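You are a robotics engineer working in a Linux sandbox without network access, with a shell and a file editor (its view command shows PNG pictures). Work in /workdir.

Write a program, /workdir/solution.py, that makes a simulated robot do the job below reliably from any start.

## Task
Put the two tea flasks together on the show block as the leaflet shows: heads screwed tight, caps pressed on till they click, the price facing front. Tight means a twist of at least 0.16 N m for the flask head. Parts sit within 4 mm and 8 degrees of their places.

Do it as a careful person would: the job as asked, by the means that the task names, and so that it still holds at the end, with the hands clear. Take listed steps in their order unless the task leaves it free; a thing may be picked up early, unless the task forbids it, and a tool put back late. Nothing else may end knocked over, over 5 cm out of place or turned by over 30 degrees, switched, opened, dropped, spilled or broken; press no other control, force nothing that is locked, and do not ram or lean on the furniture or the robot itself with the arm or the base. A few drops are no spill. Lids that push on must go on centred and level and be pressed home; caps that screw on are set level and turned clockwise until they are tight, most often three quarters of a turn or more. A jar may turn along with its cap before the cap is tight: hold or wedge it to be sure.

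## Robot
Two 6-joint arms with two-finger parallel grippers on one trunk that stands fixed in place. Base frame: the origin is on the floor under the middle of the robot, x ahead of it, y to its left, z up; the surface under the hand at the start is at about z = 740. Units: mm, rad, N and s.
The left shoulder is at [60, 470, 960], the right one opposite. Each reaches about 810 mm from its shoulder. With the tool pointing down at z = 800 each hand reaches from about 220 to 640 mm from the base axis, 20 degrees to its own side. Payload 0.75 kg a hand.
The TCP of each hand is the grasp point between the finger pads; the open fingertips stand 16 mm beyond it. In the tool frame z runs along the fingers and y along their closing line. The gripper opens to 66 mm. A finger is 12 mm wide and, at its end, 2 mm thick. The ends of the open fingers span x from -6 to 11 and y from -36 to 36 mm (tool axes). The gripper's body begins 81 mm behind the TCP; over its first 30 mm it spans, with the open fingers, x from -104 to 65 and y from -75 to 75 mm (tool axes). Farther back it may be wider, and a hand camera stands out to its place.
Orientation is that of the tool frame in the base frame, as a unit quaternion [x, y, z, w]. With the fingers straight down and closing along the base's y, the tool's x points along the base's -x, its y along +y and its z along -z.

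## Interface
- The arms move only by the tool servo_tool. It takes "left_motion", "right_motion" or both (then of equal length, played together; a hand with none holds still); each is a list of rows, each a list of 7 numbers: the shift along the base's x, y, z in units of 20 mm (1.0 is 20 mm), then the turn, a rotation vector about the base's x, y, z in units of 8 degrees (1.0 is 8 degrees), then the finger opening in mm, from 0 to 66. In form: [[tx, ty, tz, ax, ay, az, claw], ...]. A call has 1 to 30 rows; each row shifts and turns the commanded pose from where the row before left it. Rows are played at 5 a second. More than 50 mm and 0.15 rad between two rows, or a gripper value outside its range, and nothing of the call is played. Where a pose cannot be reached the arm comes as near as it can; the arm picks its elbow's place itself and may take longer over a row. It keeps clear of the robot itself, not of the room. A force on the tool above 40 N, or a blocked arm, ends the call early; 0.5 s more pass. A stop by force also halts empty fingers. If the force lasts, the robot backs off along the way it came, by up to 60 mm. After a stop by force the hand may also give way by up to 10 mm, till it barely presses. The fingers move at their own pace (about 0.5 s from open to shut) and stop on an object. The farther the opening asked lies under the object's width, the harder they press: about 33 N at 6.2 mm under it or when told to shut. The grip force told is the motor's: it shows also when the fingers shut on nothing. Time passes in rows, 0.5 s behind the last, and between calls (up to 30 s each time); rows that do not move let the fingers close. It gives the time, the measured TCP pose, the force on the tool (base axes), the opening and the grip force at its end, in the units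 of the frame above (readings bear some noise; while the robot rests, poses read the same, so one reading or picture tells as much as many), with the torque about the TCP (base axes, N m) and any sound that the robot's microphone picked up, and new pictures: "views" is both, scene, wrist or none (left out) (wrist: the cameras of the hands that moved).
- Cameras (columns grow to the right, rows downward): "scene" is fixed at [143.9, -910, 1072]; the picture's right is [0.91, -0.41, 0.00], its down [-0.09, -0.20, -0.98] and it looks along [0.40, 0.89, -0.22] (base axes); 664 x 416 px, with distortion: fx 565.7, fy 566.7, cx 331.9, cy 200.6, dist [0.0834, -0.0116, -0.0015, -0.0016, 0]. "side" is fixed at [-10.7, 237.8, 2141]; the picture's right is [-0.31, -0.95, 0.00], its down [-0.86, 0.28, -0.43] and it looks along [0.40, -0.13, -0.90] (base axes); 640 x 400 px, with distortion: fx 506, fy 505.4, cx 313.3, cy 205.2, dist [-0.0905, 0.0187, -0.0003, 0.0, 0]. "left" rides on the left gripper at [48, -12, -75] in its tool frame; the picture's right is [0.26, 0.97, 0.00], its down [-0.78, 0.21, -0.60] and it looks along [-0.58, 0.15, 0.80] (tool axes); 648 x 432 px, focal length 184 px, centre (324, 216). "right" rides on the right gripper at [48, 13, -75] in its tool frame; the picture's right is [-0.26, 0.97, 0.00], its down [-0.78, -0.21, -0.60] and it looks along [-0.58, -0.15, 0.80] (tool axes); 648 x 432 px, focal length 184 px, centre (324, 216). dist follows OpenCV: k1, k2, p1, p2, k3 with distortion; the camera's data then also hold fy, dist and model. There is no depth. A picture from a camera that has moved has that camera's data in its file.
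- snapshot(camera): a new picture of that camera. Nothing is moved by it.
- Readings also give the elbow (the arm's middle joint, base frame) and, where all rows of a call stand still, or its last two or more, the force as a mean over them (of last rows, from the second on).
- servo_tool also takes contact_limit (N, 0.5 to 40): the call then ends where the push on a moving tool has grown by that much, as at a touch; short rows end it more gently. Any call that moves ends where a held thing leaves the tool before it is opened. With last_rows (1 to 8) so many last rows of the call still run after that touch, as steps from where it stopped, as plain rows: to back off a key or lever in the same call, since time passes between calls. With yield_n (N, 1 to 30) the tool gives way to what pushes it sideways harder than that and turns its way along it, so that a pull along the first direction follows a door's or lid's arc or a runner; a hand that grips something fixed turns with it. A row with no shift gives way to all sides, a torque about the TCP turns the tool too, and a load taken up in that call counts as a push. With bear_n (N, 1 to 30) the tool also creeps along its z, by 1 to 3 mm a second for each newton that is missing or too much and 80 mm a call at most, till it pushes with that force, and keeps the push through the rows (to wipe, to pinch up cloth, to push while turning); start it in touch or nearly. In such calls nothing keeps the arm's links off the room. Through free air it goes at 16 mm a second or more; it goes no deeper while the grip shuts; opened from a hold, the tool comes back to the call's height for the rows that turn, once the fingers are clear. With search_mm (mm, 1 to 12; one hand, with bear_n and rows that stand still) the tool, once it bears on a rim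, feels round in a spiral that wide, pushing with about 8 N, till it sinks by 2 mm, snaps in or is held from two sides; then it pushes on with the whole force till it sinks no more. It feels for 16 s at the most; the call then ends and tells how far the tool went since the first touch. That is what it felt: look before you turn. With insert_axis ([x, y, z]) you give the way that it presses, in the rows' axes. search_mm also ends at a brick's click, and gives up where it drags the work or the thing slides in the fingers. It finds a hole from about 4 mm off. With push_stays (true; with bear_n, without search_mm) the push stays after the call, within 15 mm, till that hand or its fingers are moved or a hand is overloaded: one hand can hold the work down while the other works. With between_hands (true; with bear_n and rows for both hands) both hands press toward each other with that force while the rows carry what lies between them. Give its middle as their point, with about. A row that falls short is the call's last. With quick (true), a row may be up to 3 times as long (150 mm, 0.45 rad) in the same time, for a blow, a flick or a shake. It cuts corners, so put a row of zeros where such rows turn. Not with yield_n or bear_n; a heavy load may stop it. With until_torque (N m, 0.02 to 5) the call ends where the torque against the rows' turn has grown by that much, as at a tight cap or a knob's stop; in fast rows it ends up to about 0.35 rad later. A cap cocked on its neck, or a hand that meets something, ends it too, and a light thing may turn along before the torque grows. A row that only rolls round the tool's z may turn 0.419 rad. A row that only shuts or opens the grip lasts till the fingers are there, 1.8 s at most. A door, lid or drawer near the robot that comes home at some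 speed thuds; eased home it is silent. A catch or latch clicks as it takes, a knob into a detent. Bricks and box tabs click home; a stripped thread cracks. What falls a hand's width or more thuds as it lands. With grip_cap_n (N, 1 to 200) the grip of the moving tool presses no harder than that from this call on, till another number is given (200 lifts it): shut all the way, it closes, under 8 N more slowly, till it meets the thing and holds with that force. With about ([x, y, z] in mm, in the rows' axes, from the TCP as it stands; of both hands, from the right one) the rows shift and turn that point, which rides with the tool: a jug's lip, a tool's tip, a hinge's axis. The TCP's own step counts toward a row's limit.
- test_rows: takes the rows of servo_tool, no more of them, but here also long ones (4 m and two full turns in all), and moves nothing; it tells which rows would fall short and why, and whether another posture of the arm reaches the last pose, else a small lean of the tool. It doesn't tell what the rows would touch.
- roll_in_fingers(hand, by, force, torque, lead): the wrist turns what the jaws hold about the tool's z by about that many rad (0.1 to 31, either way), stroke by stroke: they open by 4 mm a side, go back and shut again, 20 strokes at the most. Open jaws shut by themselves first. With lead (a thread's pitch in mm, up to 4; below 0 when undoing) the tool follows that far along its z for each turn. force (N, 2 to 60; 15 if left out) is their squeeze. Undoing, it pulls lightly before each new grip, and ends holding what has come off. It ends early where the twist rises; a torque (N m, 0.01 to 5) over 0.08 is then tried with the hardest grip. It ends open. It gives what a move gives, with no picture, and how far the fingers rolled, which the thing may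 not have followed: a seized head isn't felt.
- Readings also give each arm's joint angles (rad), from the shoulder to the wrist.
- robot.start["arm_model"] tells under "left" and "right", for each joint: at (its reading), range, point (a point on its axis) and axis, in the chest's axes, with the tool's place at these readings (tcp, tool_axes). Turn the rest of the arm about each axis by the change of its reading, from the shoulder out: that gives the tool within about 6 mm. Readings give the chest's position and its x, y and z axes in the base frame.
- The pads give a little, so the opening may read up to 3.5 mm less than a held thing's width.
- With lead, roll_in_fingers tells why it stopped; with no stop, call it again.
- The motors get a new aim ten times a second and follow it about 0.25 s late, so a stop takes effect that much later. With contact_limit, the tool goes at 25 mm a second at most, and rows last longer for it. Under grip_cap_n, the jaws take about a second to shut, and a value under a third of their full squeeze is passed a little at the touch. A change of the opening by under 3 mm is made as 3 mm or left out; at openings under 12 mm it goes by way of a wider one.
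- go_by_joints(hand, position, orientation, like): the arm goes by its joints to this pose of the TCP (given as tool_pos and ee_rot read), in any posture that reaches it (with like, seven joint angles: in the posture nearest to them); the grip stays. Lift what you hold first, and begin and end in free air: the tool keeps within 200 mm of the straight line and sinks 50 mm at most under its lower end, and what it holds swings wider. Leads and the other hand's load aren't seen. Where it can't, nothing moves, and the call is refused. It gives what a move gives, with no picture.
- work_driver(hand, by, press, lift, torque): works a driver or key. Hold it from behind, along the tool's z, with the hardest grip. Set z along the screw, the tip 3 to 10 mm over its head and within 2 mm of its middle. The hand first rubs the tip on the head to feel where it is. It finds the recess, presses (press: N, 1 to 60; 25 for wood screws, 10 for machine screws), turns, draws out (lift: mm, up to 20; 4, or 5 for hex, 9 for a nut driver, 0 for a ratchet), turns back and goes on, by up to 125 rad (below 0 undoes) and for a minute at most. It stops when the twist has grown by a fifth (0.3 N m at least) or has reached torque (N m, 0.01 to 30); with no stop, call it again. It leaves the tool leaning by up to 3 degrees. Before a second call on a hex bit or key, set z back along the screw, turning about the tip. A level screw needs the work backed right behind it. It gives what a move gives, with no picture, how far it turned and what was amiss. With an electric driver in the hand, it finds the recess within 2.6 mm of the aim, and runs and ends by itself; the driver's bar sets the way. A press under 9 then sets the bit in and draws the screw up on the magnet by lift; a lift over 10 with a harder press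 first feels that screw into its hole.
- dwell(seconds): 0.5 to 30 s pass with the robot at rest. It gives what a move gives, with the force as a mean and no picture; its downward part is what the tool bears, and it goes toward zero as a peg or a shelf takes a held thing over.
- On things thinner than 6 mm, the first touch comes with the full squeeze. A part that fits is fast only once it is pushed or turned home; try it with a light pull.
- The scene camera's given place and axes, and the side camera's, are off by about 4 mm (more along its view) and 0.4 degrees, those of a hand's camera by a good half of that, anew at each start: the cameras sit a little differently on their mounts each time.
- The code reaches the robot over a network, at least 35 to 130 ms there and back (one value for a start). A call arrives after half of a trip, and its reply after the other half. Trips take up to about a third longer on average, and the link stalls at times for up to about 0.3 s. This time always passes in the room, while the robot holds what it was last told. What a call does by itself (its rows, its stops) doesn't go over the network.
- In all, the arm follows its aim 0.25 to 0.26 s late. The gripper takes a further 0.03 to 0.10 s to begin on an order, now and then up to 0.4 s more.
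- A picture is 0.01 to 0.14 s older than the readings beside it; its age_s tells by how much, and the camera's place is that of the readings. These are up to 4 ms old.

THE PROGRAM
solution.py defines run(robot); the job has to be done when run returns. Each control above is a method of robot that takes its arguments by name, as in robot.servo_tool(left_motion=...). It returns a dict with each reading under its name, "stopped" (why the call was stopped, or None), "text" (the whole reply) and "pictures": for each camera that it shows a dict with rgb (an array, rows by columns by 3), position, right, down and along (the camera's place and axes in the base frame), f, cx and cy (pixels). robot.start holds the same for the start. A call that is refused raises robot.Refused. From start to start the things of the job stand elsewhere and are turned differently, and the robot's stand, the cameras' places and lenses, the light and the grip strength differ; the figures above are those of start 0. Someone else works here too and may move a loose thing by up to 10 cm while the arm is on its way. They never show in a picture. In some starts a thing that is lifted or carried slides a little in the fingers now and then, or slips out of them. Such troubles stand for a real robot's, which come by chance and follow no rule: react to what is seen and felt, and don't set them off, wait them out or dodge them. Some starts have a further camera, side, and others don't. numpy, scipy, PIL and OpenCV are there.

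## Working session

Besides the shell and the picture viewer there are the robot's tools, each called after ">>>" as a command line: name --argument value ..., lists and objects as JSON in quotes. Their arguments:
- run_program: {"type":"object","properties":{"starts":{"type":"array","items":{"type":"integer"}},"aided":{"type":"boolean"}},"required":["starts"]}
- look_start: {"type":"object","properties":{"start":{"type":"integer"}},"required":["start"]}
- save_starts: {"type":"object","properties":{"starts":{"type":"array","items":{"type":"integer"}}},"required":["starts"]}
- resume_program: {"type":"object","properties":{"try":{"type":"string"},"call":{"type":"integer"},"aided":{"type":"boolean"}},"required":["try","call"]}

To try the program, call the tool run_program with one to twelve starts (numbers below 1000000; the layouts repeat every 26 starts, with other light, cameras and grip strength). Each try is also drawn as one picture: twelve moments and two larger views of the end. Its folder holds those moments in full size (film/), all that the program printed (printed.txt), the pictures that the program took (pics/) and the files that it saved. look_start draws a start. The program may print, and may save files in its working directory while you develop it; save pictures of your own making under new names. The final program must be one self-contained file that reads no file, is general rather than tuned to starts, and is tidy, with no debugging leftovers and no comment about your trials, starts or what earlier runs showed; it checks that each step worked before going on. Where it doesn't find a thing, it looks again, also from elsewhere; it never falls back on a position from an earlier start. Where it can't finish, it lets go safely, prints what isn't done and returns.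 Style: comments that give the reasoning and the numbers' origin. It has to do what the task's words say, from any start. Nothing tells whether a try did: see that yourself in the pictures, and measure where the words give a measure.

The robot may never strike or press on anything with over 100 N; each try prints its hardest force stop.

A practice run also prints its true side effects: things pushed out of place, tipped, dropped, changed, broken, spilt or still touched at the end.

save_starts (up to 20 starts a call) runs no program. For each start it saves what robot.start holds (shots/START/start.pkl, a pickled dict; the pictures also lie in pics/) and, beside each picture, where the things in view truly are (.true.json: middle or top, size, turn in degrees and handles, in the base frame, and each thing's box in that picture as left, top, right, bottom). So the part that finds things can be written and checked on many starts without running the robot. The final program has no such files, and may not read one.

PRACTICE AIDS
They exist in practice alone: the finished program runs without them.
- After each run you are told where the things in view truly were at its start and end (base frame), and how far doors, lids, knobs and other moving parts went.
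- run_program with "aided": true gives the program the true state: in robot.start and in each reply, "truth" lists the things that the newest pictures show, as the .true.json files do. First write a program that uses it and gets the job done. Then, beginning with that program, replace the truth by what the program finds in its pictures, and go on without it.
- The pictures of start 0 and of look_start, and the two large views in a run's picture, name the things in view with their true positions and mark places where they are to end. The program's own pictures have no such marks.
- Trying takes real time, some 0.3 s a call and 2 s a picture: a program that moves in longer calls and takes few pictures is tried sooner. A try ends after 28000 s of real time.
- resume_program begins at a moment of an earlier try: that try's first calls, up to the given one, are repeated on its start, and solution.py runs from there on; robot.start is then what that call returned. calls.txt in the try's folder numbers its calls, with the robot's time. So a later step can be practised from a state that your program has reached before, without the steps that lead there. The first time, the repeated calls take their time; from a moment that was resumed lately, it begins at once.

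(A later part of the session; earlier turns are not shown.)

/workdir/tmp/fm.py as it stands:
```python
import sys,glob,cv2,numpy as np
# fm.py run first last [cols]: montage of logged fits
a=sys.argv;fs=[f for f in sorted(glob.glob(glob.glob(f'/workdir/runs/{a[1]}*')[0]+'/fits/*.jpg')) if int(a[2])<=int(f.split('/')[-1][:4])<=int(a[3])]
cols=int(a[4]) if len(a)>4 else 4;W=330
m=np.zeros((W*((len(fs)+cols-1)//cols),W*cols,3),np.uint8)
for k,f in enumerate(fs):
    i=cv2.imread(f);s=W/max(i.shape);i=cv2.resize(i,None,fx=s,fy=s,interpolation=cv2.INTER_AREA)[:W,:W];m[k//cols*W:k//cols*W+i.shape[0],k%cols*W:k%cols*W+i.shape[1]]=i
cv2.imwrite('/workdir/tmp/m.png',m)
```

>>> run_program --starts '[84,119,117,118,120,121,122,123,127,124,125,129]' --aided true

```text
start 84: the program ran to its end; ended at 1197 s after 708 calls; force stops 0; side effects: none; picture: runs/032_start84/film.png
truly, at the start (base frame, mm): flask boot middle [388.0, 407.0, 761.0], turned 137.0 degrees; tea flask middle [643.0, 250.0, 813.0], turned -90.0 degrees; tea strainer middle [570.0, 424.0, 773.0], turned -156.0 degrees; carry ring middle [484.0, 225.0, 759.0], turned 0.0 degrees; flask boot middle [384.0, -97.0, 761.0], turned -61.0 degrees; tea flask middle [663.0, -135.0, 813.0], turned -120.0 degrees; tea strainer middle [605.0, -232.0, 773.0], turned -29.0 degrees; carry ring middle [484.0, -125.0, 759.0], turned 0.0 degrees; price sign middle [428.0, 50.0, 772.0], turned -90.0 degrees; flask head middle [643.0, 430.0, 766.0], turned -90.0 degrees; spout cap middle [473.0, 420.0, 757.0], turned -90.0 degrees; flask head middle [643.0, -330.0, 766.0], turned -90.0 degrees; spout cap middle [473.0, -320.0, 757.0], turned -90.0 degrees; blue kit board middle [553.0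, 50.0, 750.0], turned -90.0 degrees; show block middle [576.0, 50.0, 760.0], turned -90.0 degrees
truly, at the end (base frame, mm): flask boot middle [592.0, 111.0, 773.0], turned -4.0 degrees; tea flask middle [591.0, 112.0, 829.0], turned -108.0 degrees; tea strainer middle [590.0, 112.0, 877.0], turned 160.0 degrees; carry ring middle [590.0, 123.0, 879.0], turned 90.0 degrees; flask boot middle [592.0, -8.0, 773.0], turned 134.0 degrees; tea flask middle [593.0, -8.0, 829.0], turned -113.0 degrees; tea strainer middle [594.0, -9.0, 877.0], turned 11.0 degrees; carry ring middle [594.0, -20.0, 879.0], turned -91.0 degrees; price sign middle [533.0, 52.0, 784.0], turned -90.0 degrees; flask head middle [591.0, 112.0, 902.0], turned 62.0 degrees; spout cap middle [591.0, 112.0, 918.0], turned -108.0 degrees; flask head middle [593.0, -8.0, 902.0], turned 60.0 degrees; spout cap middle [593.0, -8.0, 918.0], turned -62.0 degrees; grey tub middle [418.0, -625.0, 760.0], turned -90.0 degrees; security tag middle [248.0, -640.0, 750.0], turned -110.0 degrees; blue kit board middle [553.0, 50.0, 750.0], turned -90.0 degrees
[708 1197s] Done: both flasks and the price sign stand on the show block.

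start 119: the program ran to its end; ended at 1533 s after 849 calls; force stops 1, the hardest at 40 N; side effects: none; picture: runs/032_start119/film.png
truly, at the start (base frame, mm): flask boot middle [444.0, 360.0, 761.0], turned 4.0 degrees; tea flask middle [693.0, 150.0, 813.0], turned -90.0 degrees; tea strainer middle [626.0, 322.0, 773.0], turned 117.0 degrees; carry ring middle [534.0, 125.0, 759.0], turned 0.0 degrees; flask boot middle [412.0, -293.0, 758.0], turned 178.0 degrees; tea flask middle [693.0, -250.0, 813.0], turned -90.0 degrees; tea strainer middle [599.0, -307.0, 773.0], turned 94.0 degrees; carry ring middle [534.0, -225.0, 759.0], turned 0.0 degrees; price sign middle [478.0, -50.0, 772.0], turned -90.0 degrees; flask head middle [693.0, 330.0, 766.0], turned -90.0 degrees; spout cap middle [523.0, 320.0, 757.0], turned -90.0 degrees; flask head middle [693.0, -430.0, 766.0], turned -90.0 degrees; spout cap middle [529.0, -438.0, 757.0], turned 54.0 degrees; blue kit board middle [603.0, -50.0, 750.0], turned -90.0 degrees; show block middle [625.0, -50.0, 760.0], turned -90.0 degrees
truly, at the end (base frame, mm): flask boot middle [646.0, 10.0, 773.0], turned -118.0 degrees; tea flask middle [646.0, 10.0, 829.0], turned 18.0 degrees; tea strainer middle [645.0, 10.0, 877.0], turned 83.0 degrees; carry ring middle [646.0, 21.0, 879.0], turned 88.0 degrees; flask boot middle [645.0, -111.0, 773.0], turned 41.0 degrees; tea flask middle [645.0, -111.0, 829.0], turned -131.0 degrees; tea strainer middle [646.0, -111.0, 877.0], turned -166.0 degrees; carry ring middle [645.0, -122.0, 879.0], turned -88.0 degrees; price sign middle [587.0, -48.0, 784.0], turned -91.0 degrees; flask head middle [646.0, 10.0, 902.0], turned 120.0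 degrees; spout cap middle [646.0, 10.0, 918.0], turned -119.0 degrees; flask head middle [645.0, -111.0, 902.0], turned 120.0 degrees; spout cap middle [645.0, -111.0, 918.0], turned 96.0 degrees; grey tub middle [468.0, -725.0, 760.0], turned -90.0 degrees; security tag middle [298.0, -740.0, 750.0], turned -110.0 degrees; blue kit board middle [607.0, -48.0, 750.0], turned -90.0 degrees
[797 1420s] the right arm stopped: stopped in row 13 (right hand): the force on the tool
[849 1533s] Done: both flasks and the price sign stand on the show block.

start 117: the program ran to its end; ended at 1420 s after 812 calls; force stops 0; side effects: none; picture: runs/032_start117/film.png
truly, at the start (base frame, mm): flask boot middle [384.0, 105.0, 761.0], turned -1.0 degrees; tea flask middle [643.0, 150.0, 813.0], turned -90.0 degrees; tea strainer middle [669.0, 242.0, 773.0], turned 73.0 degrees; carry ring middle [484.0, 125.0, 759.0], turned 0.0 degrees; flask boot middle [499.0, -322.0, 761.0], turned -176.0 degrees; tea flask middle [661.0, -247.0, 813.0], turned -113.0 degrees; tea strainer middle [719.0, -471.0, 773.0], turned -121.0 degrees; carry ring middle [484.0, -225.0, 759.0], turned 0.0 degrees; price sign middle [428.0, -50.0, 772.0], turned -90.0 degrees; flask head middle [636.0, 315.0, 766.0], turned -173.0 degrees; spout cap middle [473.0, 320.0, 757.0], turned -90.0 degrees; flask head middle [643.0, -430.0, 766.0], turned -90.0 degrees; spout cap middle [486.0, -414.0, 757.0], turned -118.0 degrees; blue kit board middle [553.0, -50.0, 750.0], turned -90.0 degrees; show block middle [576.0, -50.0, 760.0], turned -90.0 degrees
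truly, at the end (base frame, mm): flask boot middle [593.0, 9.0, 773.0], turned -158.0 degrees; tea flask middle [594.0, 8.0, 829.0], turned -19.0 degrees; tea strainer middle [593.0, 8.0, 877.0], turned 128.0 degrees; carry ring middle [593.0, 20.0, 879.0], turned 89.0 degrees; flask boot middle [590.0, -112.0, 773.0], turned 75.0 degrees; tea flask middle [590.0, -112.0, 829.0], turned -90.0 degrees; tea strainer middle [591.0, -112.0, 877.0], turned -87.0 degrees; carry ring middle [589.0, -123.0, 879.0], turned -91.0 degrees; price sign middle [532.0, -51.0, 784.0], turned -90.0 degrees; flask head middle [593.0, 8.0, 902.0], turned 62.0 degrees; spout cap middle [593.0, 8.0, 918.0], turned -103.0 degrees; flask head middle [590.0, -112.0, 902.0], turned 134.0 degrees; spout cap middle [590.0, -112.0, 918.0], turned -100.0 degrees; grey tub middle [418.0, -725.0, 760.0], turned -90.0 degrees; security tag middle [248.0, -740.0, 750.0], turned -110.0 degrees; blue kit board middle [553.0, -50.0, 750.0], turned -90.0 degrees
[812 1420s] Done: both flasks and the price sign stand on the show block.

start 118: the program ran to its end; ended at 1430 s after 760 calls; force stops 0; side effects: none; picture: runs/032_start118/film.png
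truly, at the start (base frame, mm): flask boot middle [385.0, 361.0, 761.0], turned 179.0 degrees; tea flask middle [654.0, 269.0, 813.0], turned 8.0 degrees; tea strainer middle [523.0, 475.0, 773.0], turned 0.0 degrees; carry ring middle [484.0, 225.0, 759.0], turned 0.0 degrees; flask boot middle [389.0, -112.0, 761.0], turned -44.0 degrees; tea flask middle [643.0, -150.0, 813.0], turned -90.0 degrees; tea strainer middle [612.0, -220.0, 773.0], turned -125.0 degrees; carry ring middle [484.0, -125.0, 759.0], turned 0.0 degrees; price sign middle [428.0, 50.0, 772.0], turned -90.0 degrees; flask head middle [658.0, 408.0, 766.0], turned -46.0 degrees; spout cap middle [473.0, 420.0, 757.0], turned -90.0 degrees; flask head middle [643.0, -330.0, 766.0], turned -90.0 degrees; spout cap middle [473.0, -320.0, 757.0], turned -90.0 degrees; blue kit board middle [553.0, 50.0, 750.0], turned -90.0 degrees; show block middle [576.0, 50.0, 760.0], turned -90.0 degrees
truly, at the end (base frame, mm): flask boot middle [592.0, 109.0, 773.0], turned 45.0 degrees; tea flask middle [592.0, 110.0, 829.0], turned 6.0 degrees; tea strainer middle [592.0, 111.0, 877.0], turned -44.0 degrees; carry ring middle [591.0, 121.0, 879.0], turned 90.0 degrees; flask boot middle [590.0, -11.0, 773.0], turned -163.0 degrees; tea flask middle [590.0, -12.0, 829.0], turned -97.0 degrees; tea strainer middle [591.0, -11.0, 877.0], turned -172.0 degrees; carry ring middle [590.0, -22.0, 879.0], turned -89.0 degrees; price sign middle [533.0, 50.0, 784.0], turned -90.0 degrees; flask head middle [592.0, 110.0, 902.0], turned 113.0 degrees; spout cap middle [592.0, 110.0, 918.0], turned -111.0 degrees; flask head middle [590.0, -12.0, 902.0], turned 114.0 degrees; spout cap middle [590.0, -12.0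, 918.0], turned -100.0 degrees; grey tub middle [418.0, -625.0, 760.0], turned -90.0 degrees; security tag middle [248.0, -640.0, 750.0], turned -110.0 degrees; blue kit board middle [553.0, 50.0, 750.0], turned -90.0 degrees
[760 1430s] Done: both flasks and the price sign stand on the show block.

start 120: the program ran to its end; ended at 1430 s after 790 calls; force stops 0; side effects: none; picture: runs/032_start120/film.png
truly, at the start (base frame, mm): flask boot middle [367.0, 103.0, 758.0], turned -112.0 degrees; tea flask middle [643.0, 150.0, 813.0], turned -90.0 degrees; tea strainer middle [709.0, 229.0, 773.0], turned 74.0 degrees; carry ring middle [484.0, 125.0, 759.0], turned 0.0 degrees; flask boot middle [302.0, -120.0, 753.0], turned 152.0 degrees; tea flask middle [643.0, -250.0, 813.0], turned -90.0 degrees; tea strainer middle [551.0, -381.0, 773.0], turned 90.0 degrees; carry ring middle [484.0, -225.0, 759.0], turned 0.0 degrees; price sign middle [428.0, -50.0, 772.0], turned -90.0 degrees; flask head middle [643.0, 330.0, 766.0], turned -90.0 degrees; spout cap middle [466.0, 340.0, 757.0], turned -38.0 degrees; flask head middle [649.0, -397.0, 766.0], turned 40.0 degrees; spout cap middle [473.0, -420.0, 757.0], turned -90.0 degrees; blue kit board middle [553.0, -50.0, 750.0], turned -90.0 degrees; show block middle [576.0, -50.0, 760.0], turned -90.0 degrees
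truly, at the end (base frame, mm): flask boot middle [592.0, 9.0, 773.0], turned -158.0 degrees; tea flask middle [591.0, 9.0, 829.0], turned -46.0 degrees; tea strainer middle [202.0, 52.0, 758.0], turned -51.0 degrees; carry ring middle [591.0, 19.0, 879.0], turned 89.0 degrees; flask boot middle [591.0, -110.0, 773.0], turned 79.0 degrees; tea flask middle [590.0, -110.0, 829.0], turned -76.0 degrees; tea strainer middle [591.0, -110.0, 877.0], turned 112.0 degrees; carry ring middle [591.0, -121.0, 879.0], turned -90.0 degrees; price sign middle [533.0, -50.0, 784.0], turned -90.0 degrees; flask head middle [591.0, 9.0, 902.0], turned 8.0 degrees; spout cap middle [591.0, 9.0, 918.0], turned -68.0 degrees; flask head middle [590.0, -110.0, 902.0], turned -105.0 degrees; spout cap middle [590.0, -110.0, 918.0], turned -72.0 degrees; grey tub middle [418.0, -725.0, 760.0], turned -90.0 degrees; security tag middle [248.0, -740.0, 750.0], turned -110.0 degrees; blue kit board middle [553.0, -50.0, 750.0], turned -90.0 degrees
[245 448s] the left arm cannot go that way.
[680 1249s] the left hand does not get to its place.
[790 1430s] Done: both flasks and the price sign stand on the show block.

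start 121: the program ran to its end; ended at 1285 s after 750 calls; force stops 0; side effects: none; picture: runs/032_start121/film.png
truly, at the start (base frame, mm): flask boot middle [377.0, 197.0, 760.0], turned -55.0 degrees; tea flask middle [643.0, 250.0, 813.0], turned -90.0 degrees; tea strainer middle [571.0, 464.0, 773.0], turned 80.0 degrees; carry ring middle [484.0, 225.0, 759.0], turned 0.0 degrees; flask boot middle [385.0, -365.0, 761.0], turned 153.0 degrees; tea flask middle [643.0, -150.0, 813.0], turned -90.0 degrees; tea strainer middle [717.0, -365.0, 773.0], turned 39.0 degrees; carry ring middle [484.0, -125.0, 759.0], turned 0.0 degrees; price sign middle [428.0, 50.0, 772.0], turned -90.0 degrees; flask head middle [649.0, 379.0, 766.0], turned -128.0 degrees; spout cap middle [458.0, 405.0, 757.0], turned -14.0 degrees; flask head middle [643.0, -330.0, 766.0], turned -90.0 degrees; spout cap middle [473.0, -320.0, 757.0], turned -90.0 degrees; blue kit board middle [553.0, 50.0, 750.0], turned -90.0 degrees; show block middle [575.0, 50.0, 760.0], turned -90.0 degrees
truly, at the end (base frame, mm): flask boot middle [592.0, 110.0, 773.0], turned -24.0 degrees; tea flask middle [592.0, 109.0, 829.0], turned -100.0 degrees; tea strainer middle [591.0, 109.0, 877.0], turned 30.0 degrees; carry ring middle [592.0, 120.0, 879.0], turned 89.0 degrees; flask boot middle [592.0, -9.0, 773.0], turned 57.0 degrees; tea flask middle [593.0, -8.0, 829.0], turned -81.0 degrees; tea strainer middle [592.0, -8.0, 877.0], turned 59.0 degrees; carry ring middle [593.0, -19.0, 879.0], turned -89.0 degrees; price sign middle [532.0, 51.0, 784.0], turned -90.0 degrees; flask head middle [592.0, 109.0, 902.0], turned 40.0 degrees; spout cap middle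 [592.0, 109.0, 918.0], turned -36.0 degrees; flask head middle [593.0, -8.0, 902.0], turned 60.0 degrees; spout cap middle [593.0, -8.0, 918.0], turned -69.0 degrees; grey tub middle [418.0, -625.0, 760.0], turned -90.0 degrees; security tag middle [248.0, -640.0, 750.0], turned -110.0 degrees; blue kit board middle [553.0, 50.0, 750.0], turned -90.0 degrees
[750 1285s] Done: both flasks and the price sign stand on the show block.

start 122: the program ran to its end; ended at 1173 s after 696 calls; force stops 1, the hardest at 40 N; side effects: none; picture: runs/032_start122/film.png
truly, at the start (base frame, mm): flask boot middle [413.0, 237.0, 761.0], turned -1.0 degrees; tea flask middle [660.0, 159.0, 813.0], turned -122.0 degrees; tea strainer middle [715.0, 312.0, 773.0], turned -159.0 degrees; carry ring middle [484.0, 125.0, 759.0], turned 0.0 degrees; flask boot middle [307.0, -142.0, 753.0], turned 72.0 degrees; tea flask middle [660.0, -245.0, 813.0], turned -168.0 degrees; tea strainer middle [714.0, -452.0, 773.0], turned 167.0 degrees; carry ring middle [484.0, -225.0, 759.0], turned 0.0 degrees; price sign middle [428.0, -50.0, 772.0], turned -90.0 degrees; flask head middle [643.0, 330.0, 766.0], turned -90.0 degrees; spout cap middle [473.0, 320.0, 757.0], turned -90.0 degrees; flask head middle [643.0, -430.0, 766.0], turned -90.0 degrees; spout cap middle [473.0, -420.0, 757.0], turned -90.0 degrees; blue kit board middle [553.0, -50.0, 750.0], turned -90.0 degrees; show block middle [576.0, -50.0, 760.0], turned -90.0 degrees
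truly, at the end (base frame, mm): flask boot middle [592.0, 9.0, 773.0], turned -117.0 degrees; tea flask middle [592.0, 8.0, 829.0], turned -137.0 degrees; tea strainer middle [593.0, 8.0, 877.0], turned 179.0 degrees; carry ring middle [593.0, 19.0, 879.0], turned 88.0 degrees; flask boot middle [591.0, -111.0, 773.0], turned -85.0 degrees; tea flask middle [590.0, -112.0, 829.0], turned -155.0 degrees; tea strainer middle [590.0, -112.0, 877.0], turned -160.0 degrees; carry ring middle [590.0, -123.0, 879.0], turned -90.0 degrees; price sign middle [531.0, -50.0, 784.0], turned -91.0 degrees; flask head middle [592.0, 8.0, 902.0], turned 137.0 degrees; spout cap middle [592.0, 8.0, 918.0], turned -110.0 degrees; flask head middle [590.0, -112.0, 902.0], turned 135.0 degrees; spout cap middle [590.0, -112.0, 918.0], turned -61.0 degrees; grey tub middle [418.0, -725.0, 760.0], turned -90.0 degrees; security tag middle [248.0, -740.0, 750.0], turned -110.0 degrees; blue kit board middle [553.0, -50.0, 750.0], turned -90.0 degrees
[696 1173s] Done: both flasks and the price sign stand on the show block.

start 123: the program ran to its end; ended at 1180 s after 719 calls; force stops 0; side effects: none; picture: runs/032_start123/film.png
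truly, at the start (base frame, mm): flask boot middle [369.0, 202.0, 758.0], turned -36.0 degrees; tea flask middle [643.0, 200.0, 813.0], turned -90.0 degrees; tea strainer middle [574.0, 233.0, 773.0], turned 148.0 degrees; carry ring middle [484.0, 175.0, 759.0], turned 0.0 degrees; flask boot middle [418.0, -96.0, 761.0], turned -11.0 degrees; tea flask middle [643.0, -200.0, 813.0], turned -90.0 degrees; tea strainer middle [530.0, -253.0, 773.0], turned 101.0 degrees; carry ring middle [484.0, -175.0, 759.0], turned 0.0 degrees; price sign middle [428.0, 0.0, 772.0], turned -90.0 degrees; flask head middle [661.0, 374.0, 766.0], turned -146.0 degrees; spout cap middle [473.0, 370.0, 757.0], turned -90.0 degrees; flask head middle [628.0, -345.0, 766.0], turned -20.0 degrees; spout cap middle [473.0, -322.0, 757.0], turned 54.0 degrees; blue kit board middle [553.0, 0.0, 750.0], turned -90.0 degrees; show block middle [575.0, 0.0, 760.0], turned -90.0 degrees
truly, at the end (base frame, mm): flask boot middle [592.0, 60.0, 773.0], turned 108.0 degrees; tea flask middle [593.0, 61.0, 829.0], turned -101.0 degrees; tea strainer middle [593.0, 60.0, 877.0], turned 156.0 degrees; carry ring middle [593.0, 71.0, 879.0], turned 89.0 degrees; flask boot middle [590.0, -60.0, 773.0], turned -86.0 degrees; tea flask middle [589.0, -60.0, 829.0], turned -68.0 degrees; tea strainer middle [590.0, -61.0, 877.0], turned 142.0 degrees; carry ring middle [589.0, -71.0, 879.0], turned -94.0 degrees; price sign middle [532.0, 1.0, 784.0], turned -90.0 degrees; flask head middle [593.0, 61.0, 902.0], turned 35.0 degrees; spout cap middle [593.0, 61.0, 918.0], turned -113.0 degrees; flask head middle [589.0, -60.0, 902.0], turned -179.0 degrees; spout cap middle [589.0, -60.0, 918.0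], turned 63.0 degrees; grey tub middle [418.0, -675.0, 760.0], turned -90.0 degrees; security tag middle [248.0, -690.0, 750.0], turned -110.0 degrees; blue kit board middle [553.0, 0.0, 750.0], turned -90.0 degrees
[719 1180s] Done: both flasks and the price sign stand on the show block.

start 127: the program ran to its end; ended at 1294 s after 764 calls; force stops 0; side effects: none; picture: runs/032_start127/film.png
truly, at the start (base frame, mm): flask boot middle [377.0, 193.0, 760.0], turned 128.0 degrees; tea flask middle [643.0, 150.0, 813.0], turned -90.0 degrees; tea strainer middle [722.0, 327.0, 773.0], turned 172.0 degrees; carry ring middle [484.0, 125.0, 759.0], turned 0.0 degrees; flask boot middle [509.0, -326.0, 761.0], turned 125.0 degrees; tea flask middle [643.0, -250.0, 813.0], turned -90.0 degrees; tea strainer middle [532.0, -427.0, 773.0], turned -116.0 degrees; carry ring middle [484.0, -225.0, 759.0], turned 0.0 degrees; price sign middle [428.0, -50.0, 772.0], turned -90.0 degrees; flask head middle [643.0, 330.0, 766.0], turned -90.0 degrees; spout cap middle [464.0, 330.0, 757.0], turned 75.0 degrees; flask head middle [631.0, -396.0, 766.0], turned 95.0 degrees; spout cap middle [473.0, -420.0, 757.0], turned -90.0 degrees; blue kit board middle [553.0, -50.0, 750.0], turned -90.0 degrees; show block middle [575.0, -50.0, 760.0], turned -90.0 degrees
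truly, at the end (base frame, mm): flask boot middle [594.0, 10.0, 773.0], turned 112.0 degrees; tea flask middle [594.0, 11.0, 829.0], turned -95.0 degrees; tea strainer middle [595.0, 12.0, 877.0], turned 169.0 degrees; carry ring middle [595.0, 22.0, 879.0], turned 87.0 degrees; flask boot middle [591.0, -111.0, 773.0], turned 9.0 degrees; tea flask middle [591.0, -110.0, 829.0], turned -82.0 degrees; tea strainer middle [592.0, -109.0, 877.0], turned -63.0 degrees; carry ring middle [591.0, -121.0, 879.0], turned -92.0 degrees; price sign middle [534.0, -50.0, 784.0], turned -90.0 degrees; flask head middle [594.0, 11.0, 902.0], turned 145.0 degrees; spout cap middle [594.0, 11.0, 918.0], turned 55.0 degrees; flask head middle [591.0, -110.0, 902.0], turned -58.0 degrees; spout cap middle [591.0, -110.0, 918.0], turned -70.0 degrees; grey tub middle [418.0, -725.0, 760.0], turned -90.0 degrees; security tag middle [248.0, -740.0, 750.0], turned -110.0 degrees; blue kit board middle [553.0, -50.0, 750.0], turned -90.0 degrees
[764 1294s] Done: both flasks and the price sign stand on the show block.

start 124: the program ran to its end; ended at 1402 s after 819 calls; force stops 0; side effects: none; picture: runs/032_start124/film.png
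truly, at the start (base frame, mm): flask boot middle [442.0, 81.0, 761.0], turned 101.0 degrees; tea flask middle [683.0, 166.0, 813.0], turned -49.0 degrees; tea strainer middle [607.0, 218.0, 773.0], turned -173.0 degrees; carry ring middle [534.0, 125.0, 759.0], turned 0.0 degrees; flask boot middle [445.0, -469.0, 761.0], turned 89.0 degrees; tea flask middle [693.0, -250.0, 813.0], turned -90.0 degrees; tea strainer middle [583.0, -416.0, 773.0], turned 75.0 degrees; carry ring middle [534.0, -225.0, 759.0], turned 0.0 degrees; price sign middle [478.0, -50.0, 772.0], turned -90.0 degrees; flask head middle [685.0, 366.0, 766.0], turned 22.0 degrees; spout cap middle [538.0, 350.0, 757.0], turned 144.0 degrees; flask head middle [676.0, -446.0, 766.0], turned -111.0 degrees; spout cap middle [523.0, -420.0, 757.0], turned -90.0 degrees; blue kit board middle [603.0, -50.0, 750.0], turned -90.0 degrees; show block middle [626.0, -50.0, 760.0], turned -90.0 degrees
truly, at the end (base frame, mm): flask boot middle [640.0, 9.0, 773.0], turned -23.0 degrees; tea flask middle [639.0, 10.0, 829.0], turned 12.0 degrees; tea strainer middle [640.0, 9.0, 877.0], turned 170.0 degrees; carry ring middle [640.0, 20.0, 879.0], turned 91.0 degrees; flask boot middle [641.0, -112.0, 773.0], turned -4.0 degrees; tea flask middle [641.0, -112.0, 829.0], turned -78.0 degrees; tea strainer middle [641.0, -112.0, 877.0], turned -9.0 degrees; carry ring middle [642.0, -123.0, 879.0], turned -90.0 degrees; price sign middle [581.0, -51.0, 784.0], turned -90.0 degrees; flask head middle [639.0, 10.0, 902.0], turned -141.0 degrees; spout cap middle [639.0, 10.0, 918.0], turned 145.0 degrees; flask head middle [641.0, -112.0, 902.0], turned 132.0 degrees; spout cap middle [641.0, -112.0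, 918.0], turned -70.0 degrees; grey tub middle [468.0, -725.0, 760.0], turned -90.0 degrees; blue kit board middle [603.0, -50.0, 750.0], turned -90.0 degrees; show block middle [625.0, -51.0, 760.0], turned -90.0 degrees
[819 1402s] Done: both flasks and the price sign stand on the show block.

start 125: the program ran to its end; ended at 1286 s after 734 calls; force stops 0; side effects: none; picture: runs/032_start125/film.png
truly, at the start (base frame, mm): flask boot middle [390.0, 398.0, 761.0], turned -1.0 degrees; tea flask middle [643.0, 200.0, 813.0], turned -90.0 degrees; tea strainer middle [603.0, 312.0, 773.0], turned 55.0 degrees; carry ring middle [484.0, 175.0, 759.0], turned 0.0 degrees; flask boot middle [386.0, -218.0, 761.0], turned 152.0 degrees; tea flask middle [643.0, -200.0, 813.0], turned -90.0 degrees; tea strainer middle [535.0, -483.0, 758.0], turned -174.0 degrees; carry ring middle [484.0, -175.0, 759.0], turned 0.0 degrees; price sign middle [428.0, 0.0, 772.0], turned -90.0 degrees; flask head middle [643.0, 380.0, 766.0], turned -90.0 degrees; spout cap middle [473.0, 370.0, 757.0], turned -90.0 degrees; flask head middle [643.0, -380.0, 766.0], turned -90.0 degrees; spout cap middle [487.0, -383.0, 757.0], turned -179.0 degrees; blue kit board middle [553.0, 0.0, 750.0], turned -90.0 degrees; show block middle [575.0, 0.0, 760.0], turned -90.0 degrees
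truly, at the end (base frame, mm): flask boot middle [593.0, 59.0, 773.0], turned 180.0 degrees; tea flask middle [593.0, 59.0, 829.0], turned -98.0 degrees; tea strainer middle [593.0, 60.0, 877.0], turned 28.0 degrees; carry ring middle [593.0, 70.0, 879.0], turned 90.0 degrees; flask boot middle [593.0, -60.0, 773.0], turned 22.0 degrees; tea flask middle [593.0, -61.0, 829.0], turned -68.0 degrees; tea strainer middle [592.0, -62.0, 877.0], turned -91.0 degrees; carry ring middle [592.0, -72.0, 879.0], turned -92.0 degrees; price sign middle [533.0, 1.0, 784.0], turned -90.0 degrees; flask head middle [593.0, 59.0, 902.0], turned 41.0 degrees; spout cap middle [593.0, 59.0, 918.0], turned -120.0 degrees; flask head middle [593.0, -61.0, 902.0], turned 153.0 degrees; spout cap middle [593.0, -61.0, 918.0], turned -150.0 degrees; grey tub middle [418.0, -675.0, 760.0], turned -90.0 degrees; security tag middle [248.0, -690.0, 750.0], turned -110.0 degrees; blue kit board middle [553.0, 0.0, 750.0], turned -90.0 degrees
[734 1286s] Done: both flasks and the price sign stand on the show block.

start 129: the program ran to its end; ended at 1281 s after 731 calls; force stops 0; side effects: none; picture: runs/032_start129/film.png
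truly, at the start (base frame, mm): flask boot middle [386.0, 299.0, 761.0], turned -85.0 degrees; tea flask middle [651.0, 263.0, 813.0], turned -116.0 degrees; tea strainer middle [771.0, 358.0, 758.0], turned 80.0 degrees; carry ring middle [484.0, 225.0, 759.0], turned 0.0 degrees; flask boot middle [374.0, -183.0, 759.0], turned 148.0 degrees; tea flask middle [648.0, -135.0, 813.0], turned -162.0 degrees; tea strainer middle [530.0, -314.0, 773.0], turned -77.0 degrees; carry ring middle [484.0, -125.0, 759.0], turned 0.0 degrees; price sign middle [428.0, 50.0, 772.0], turned -90.0 degrees; flask head middle [631.0, 397.0, 766.0], turned 69.0 degrees; spout cap middle [473.0, 420.0, 757.0], turned -90.0 degrees; flask head middle [643.0, -330.0, 766.0], turned -90.0 degrees; spout cap middle [473.0, -320.0, 757.0], turned -90.0 degrees; blue kit board middle [553.0, 50.0, 750.0], turned -90.0 degrees; show block middle [576.0, 50.0, 760.0], turned -90.0 degrees
truly, at the end (base frame, mm): flask boot middle [591.0, 111.0, 773.0], turned 82.0 degrees; tea flask middle [591.0, 110.0, 829.0], turned -126.0 degrees; tea strainer middle [591.0, 109.0, 877.0], turned 31.0 degrees; carry ring middle [591.0, 121.0, 879.0], turned 92.0 degrees; flask boot middle [593.0, -9.0, 773.0], turned -90.0 degrees; tea flask middle [593.0, -8.0, 829.0], turned -159.0 degrees; tea strainer middle [593.0, -8.0, 877.0], turned -42.0 degrees; carry ring middle [593.0, -19.0, 879.0], turned -89.0 degrees; price sign middle [531.0, 51.0, 784.0], turned -90.0 degrees; flask head middle [591.0, 110.0, 902.0], turned -140.0 degrees; spout cap middle [591.0, 110.0, 918.0], turned -109.0 degrees; flask head middle [593.0, -8.0, 902.0], turned 56.0 degrees; spout cap middle [593.0, -8.0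, 918.0], turned -70.0 degrees; grey tub middle [418.0, -625.0, 760.0], turned -90.0 degrees; security tag middle [248.0, -640.0, 750.0], turned -110.0 degrees; blue kit board middle [553.0, 50.0, 750.0], turned -90.0 degrees
[731 1281s] Done: both flasks and the price sign stand on the show block.
```

```bash
cd /workdir; awk -F'[][ ]' '$2>=200 && $2<=275' runs/032_start120/dev.txt | cut -c1-230 | head -70; python3 tmp/fm.py 032_start120 228 262 5
```

```text
[201 371s]  held  0.70/1 gap 53.2 pad [-0.1  0.3  4.5] e-t [ 0.3 -0.5 -1.2] tilt 0/1 yaw -90/-91 z899
[201 371s]  rest right flask True 0.70/1 e-t [-0.5 -1.1  0. ] tilt 0/0 z764
[203 374s]  held  0.70/1 gap 53.2 pad [0.  0.1 4.6] e-t [ 0.5 -0.3 -1.5] tilt 0/1 yaw -90/-91 z884
[205 376s]  held  0.72/1 gap 53.2 pad [ 0.2 -0.1  4.9] e-t [ 0.7  0.2 -2. ] tilt 0/1 yaw -90/-90 z875
[208 379s]  seated right carry ring True 0.75/1 (array([ 0. ,  0.7, -1.7]), np.float64(0.4)) bo(1,0 z760 y152 t0) fl(1,1 z764 y-80 t0) ri(-0,-10 z876 y-90 t0)
[208 379s] == right carry ring placed [] pics 70
[208 379s] == left strainer  [] pics 70
[210 385s]  plan left left strainer to [ 15.6  58.3 851.6] cost 0.4 tilt 45 world tilt 45 az -20 [-3.5  9.8 10.5 -0.3  3.5  0.2]
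[212 390s]  rest left strainer True 0.77/1 e-t [-0.5  0.4 -0.2] tilt 0/0 z748
[214 392s]  rest left strainer True 0.74/1 e-t [-0.4  0.3 -0.3] tilt 0/0 z748
[217 396s]   settle 3 [-0.5 -0.2 -0.1] [-0.4 -0.5 -0.1]
[219 398s]  rest left strainer True 0.76/1 e-t [-0.5  0.3 -0.1] tilt 0/0 z748
[223 405s]  held  0.71/1 gap 39.6 pad [ 2.1  0.1 50.4] e-t [-1.4  0.6 -0.4] tilt 1/1 z803
[223 405s] == left strainer  ['left'] pics 74
[225 411s]  held  0.76/1 gap 39.6 pad [ 2.3  0.2 50.4] e-t [-1.6 -0.4 -1.3] tilt 0/0 z918
[225 411s]  rest left flask True 0.50/7 e-t [-2.4  1.2  0. ] tilt 0/0 z764
[227 413s]  held  0.80/1 gap 39.6 pad [ 2.3  0.1 50.4] e-t [-1.2  0.1 -1. ] tilt 0/0 z901
[227 413s]  rest left flask True 0.46/12 e-t [-2.7  0.9  0. ] tilt 0/0 z764
[231 418s]   settle 4 [ 0.2 -0.2 -0.5] [ 0.2  0.2 -0. ]
[232 418s]  held  0.80/1 gap 39.6 pad [ 2.4  0.2 50.4] e-t [-1.8  0.4 -0.8] tilt 0/0 z901
[232 418s]  rest left flask True 0.45/12 e-t [-0.   0.6  0. ] tilt 0/0 z764
[236 427s]   settle 4 [ 1.4 -0.5  2.1] [-0.2 -0.6  0.5]
[237 427s]  held  0.78/1 gap 39.6 pad [ 2.3  0.1 50.4] e-t [-1.1 -0.  -0.6] tilt 1/1 z898
[237 427s]  rest left flask True 0.52/8 e-t [-2.   1.1  0. ] tilt 0/0 z764
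[239 430s]  held  0.78/1 gap 39.6 pad [ 2.7  0.2 50.3] e-t [-1.9  0.5 -0.5] tilt 1/1 z885
[241 434s]  held  0.36/150 gap 39.6 pad [ 0.1 -0.2 68.9] e-t [-12.4   9.4 -15.9] tilt 23/1 z854
[243 440s]  held  0.53/150 gap 39.6 pad [-8.6 -0.1 71.4] e-t [-11.2   8.7 -20. ] tilt 31/1 z911
[243 440s]  rest left flask True 0.53/0 e-t [-1.3  2.5  0. ] tilt 0/0 z764
[245 448s]   look 0.00 [0. 0. 0.]
[245 448s]  held  0.47/150 gap 39.6 pad [-10.7   1.2  83.2] e-t [ 12.6 -12.8 -29.4] tilt 19/30 z917
[245 448s]  rest left flask True 0.47/0 e-t [-2.6  0.4  0. ] tilt 0/0 z764
[245 448s] PRINT Trying again: the left arm cannot go that way.
[245 448s]    from sure:303 < settle:327 < line_up:98 < onto_mate:123 < insert:148 < advance:356 < work:408
[247 455s] == left strainer  ['left'] pics 82
[249 458s]  held  0.50/150 gap 39.6 pad [-16.2   0.4  83. ] e-t [  9.3  -6.9 -34.3] tilt 1/10 z948
[249 458s]  rest left flask True 0.50/0 e-t [-2.8  0.5  0. ] tilt 0/0 z764
[251 463s]  held  0.54/150 gap 39.6 pad [-16.3   0.1  82.8] e-t [ 10.2  -7.6 -33.1] tilt 1/11 z932
[251 463s]  rest left flask True 0.54/0 e-t [-2.4  0.7  0. ] tilt 0/0 z764
[253 468s]   settle 2 [-0.3 -0.5 -2.7] [-0.1  0.3  0.1]
[254 468s]  held  0.55/10 gap 39.6 pad [-17.1  -0.3  82.9] e-t [ 10.6  -7.6 -33.9] tilt 0/11 z932
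[254 468s]  rest left flask True 0.55/0 e-t [-3.2  0.8  0. ] tilt 0/0 z764
[256 471s]   settle 2 [ 0.3  0.  -2.2] [-0.2 -0.4  0.3]
[257 471s]  held  0.56/10 gap 39.6 pad [-18.2  -0.6  79.5] e-t [ 12.2  -7.8 -30.7] tilt 0/11 z932
[257 471s]  rest left flask True 0.56/0 e-t [-3.4  1.3  0. ] tilt 0/0 z764
[261 481s]   settle 4 [ 1.  -0.4  1. ] [-0.2  0.1  0.3]
[263 483s]  held  0.61/10 gap 39.6 pad [-18.7  -1.2  78.5] e-t [ 11.1  -7.1 -30.1] tilt 2/11 z912
[265 488s]  held  0.59/10 gap 39.6 pad [-19.5  -2.1  78.4] e-t [ 13.4  -7.2 -29.1] tilt 2/9 z891
[268 494s]  held  0.59/10 gap 39.6 pad [-19.8  -1.4  77.2] e-t [ 13.2  -8.1 -30. ] tilt 3/6 z892
[271 500s]  held  0.57/10 gap 39.4 pad [-19.8  -0.9  81.8] e-t [ 14.3 -10.4 -34.5] tilt 3/1 z894
[272 502s]    ! servo_tool None [('heard', 'thud')]
[273 502s]  seated left strainer True 0.47/12 (array([ 1. ,  0.1, -1.3]), np.float64(1.8)) bo(-0,-1 z760 y52 t0) fl(-0,-1 z764 y-43 t0) ri(1,9 z876 y90 t0)
[273 502s] == right strainer  [] pics 91
[275 508s]  plan right right strainer to [ 16.  -60.1 851.6] cost 0.2 tilt 25 world tilt 25 az 10 [ 1.6  5.1 18.2  0.4  3.8  0.5]
```

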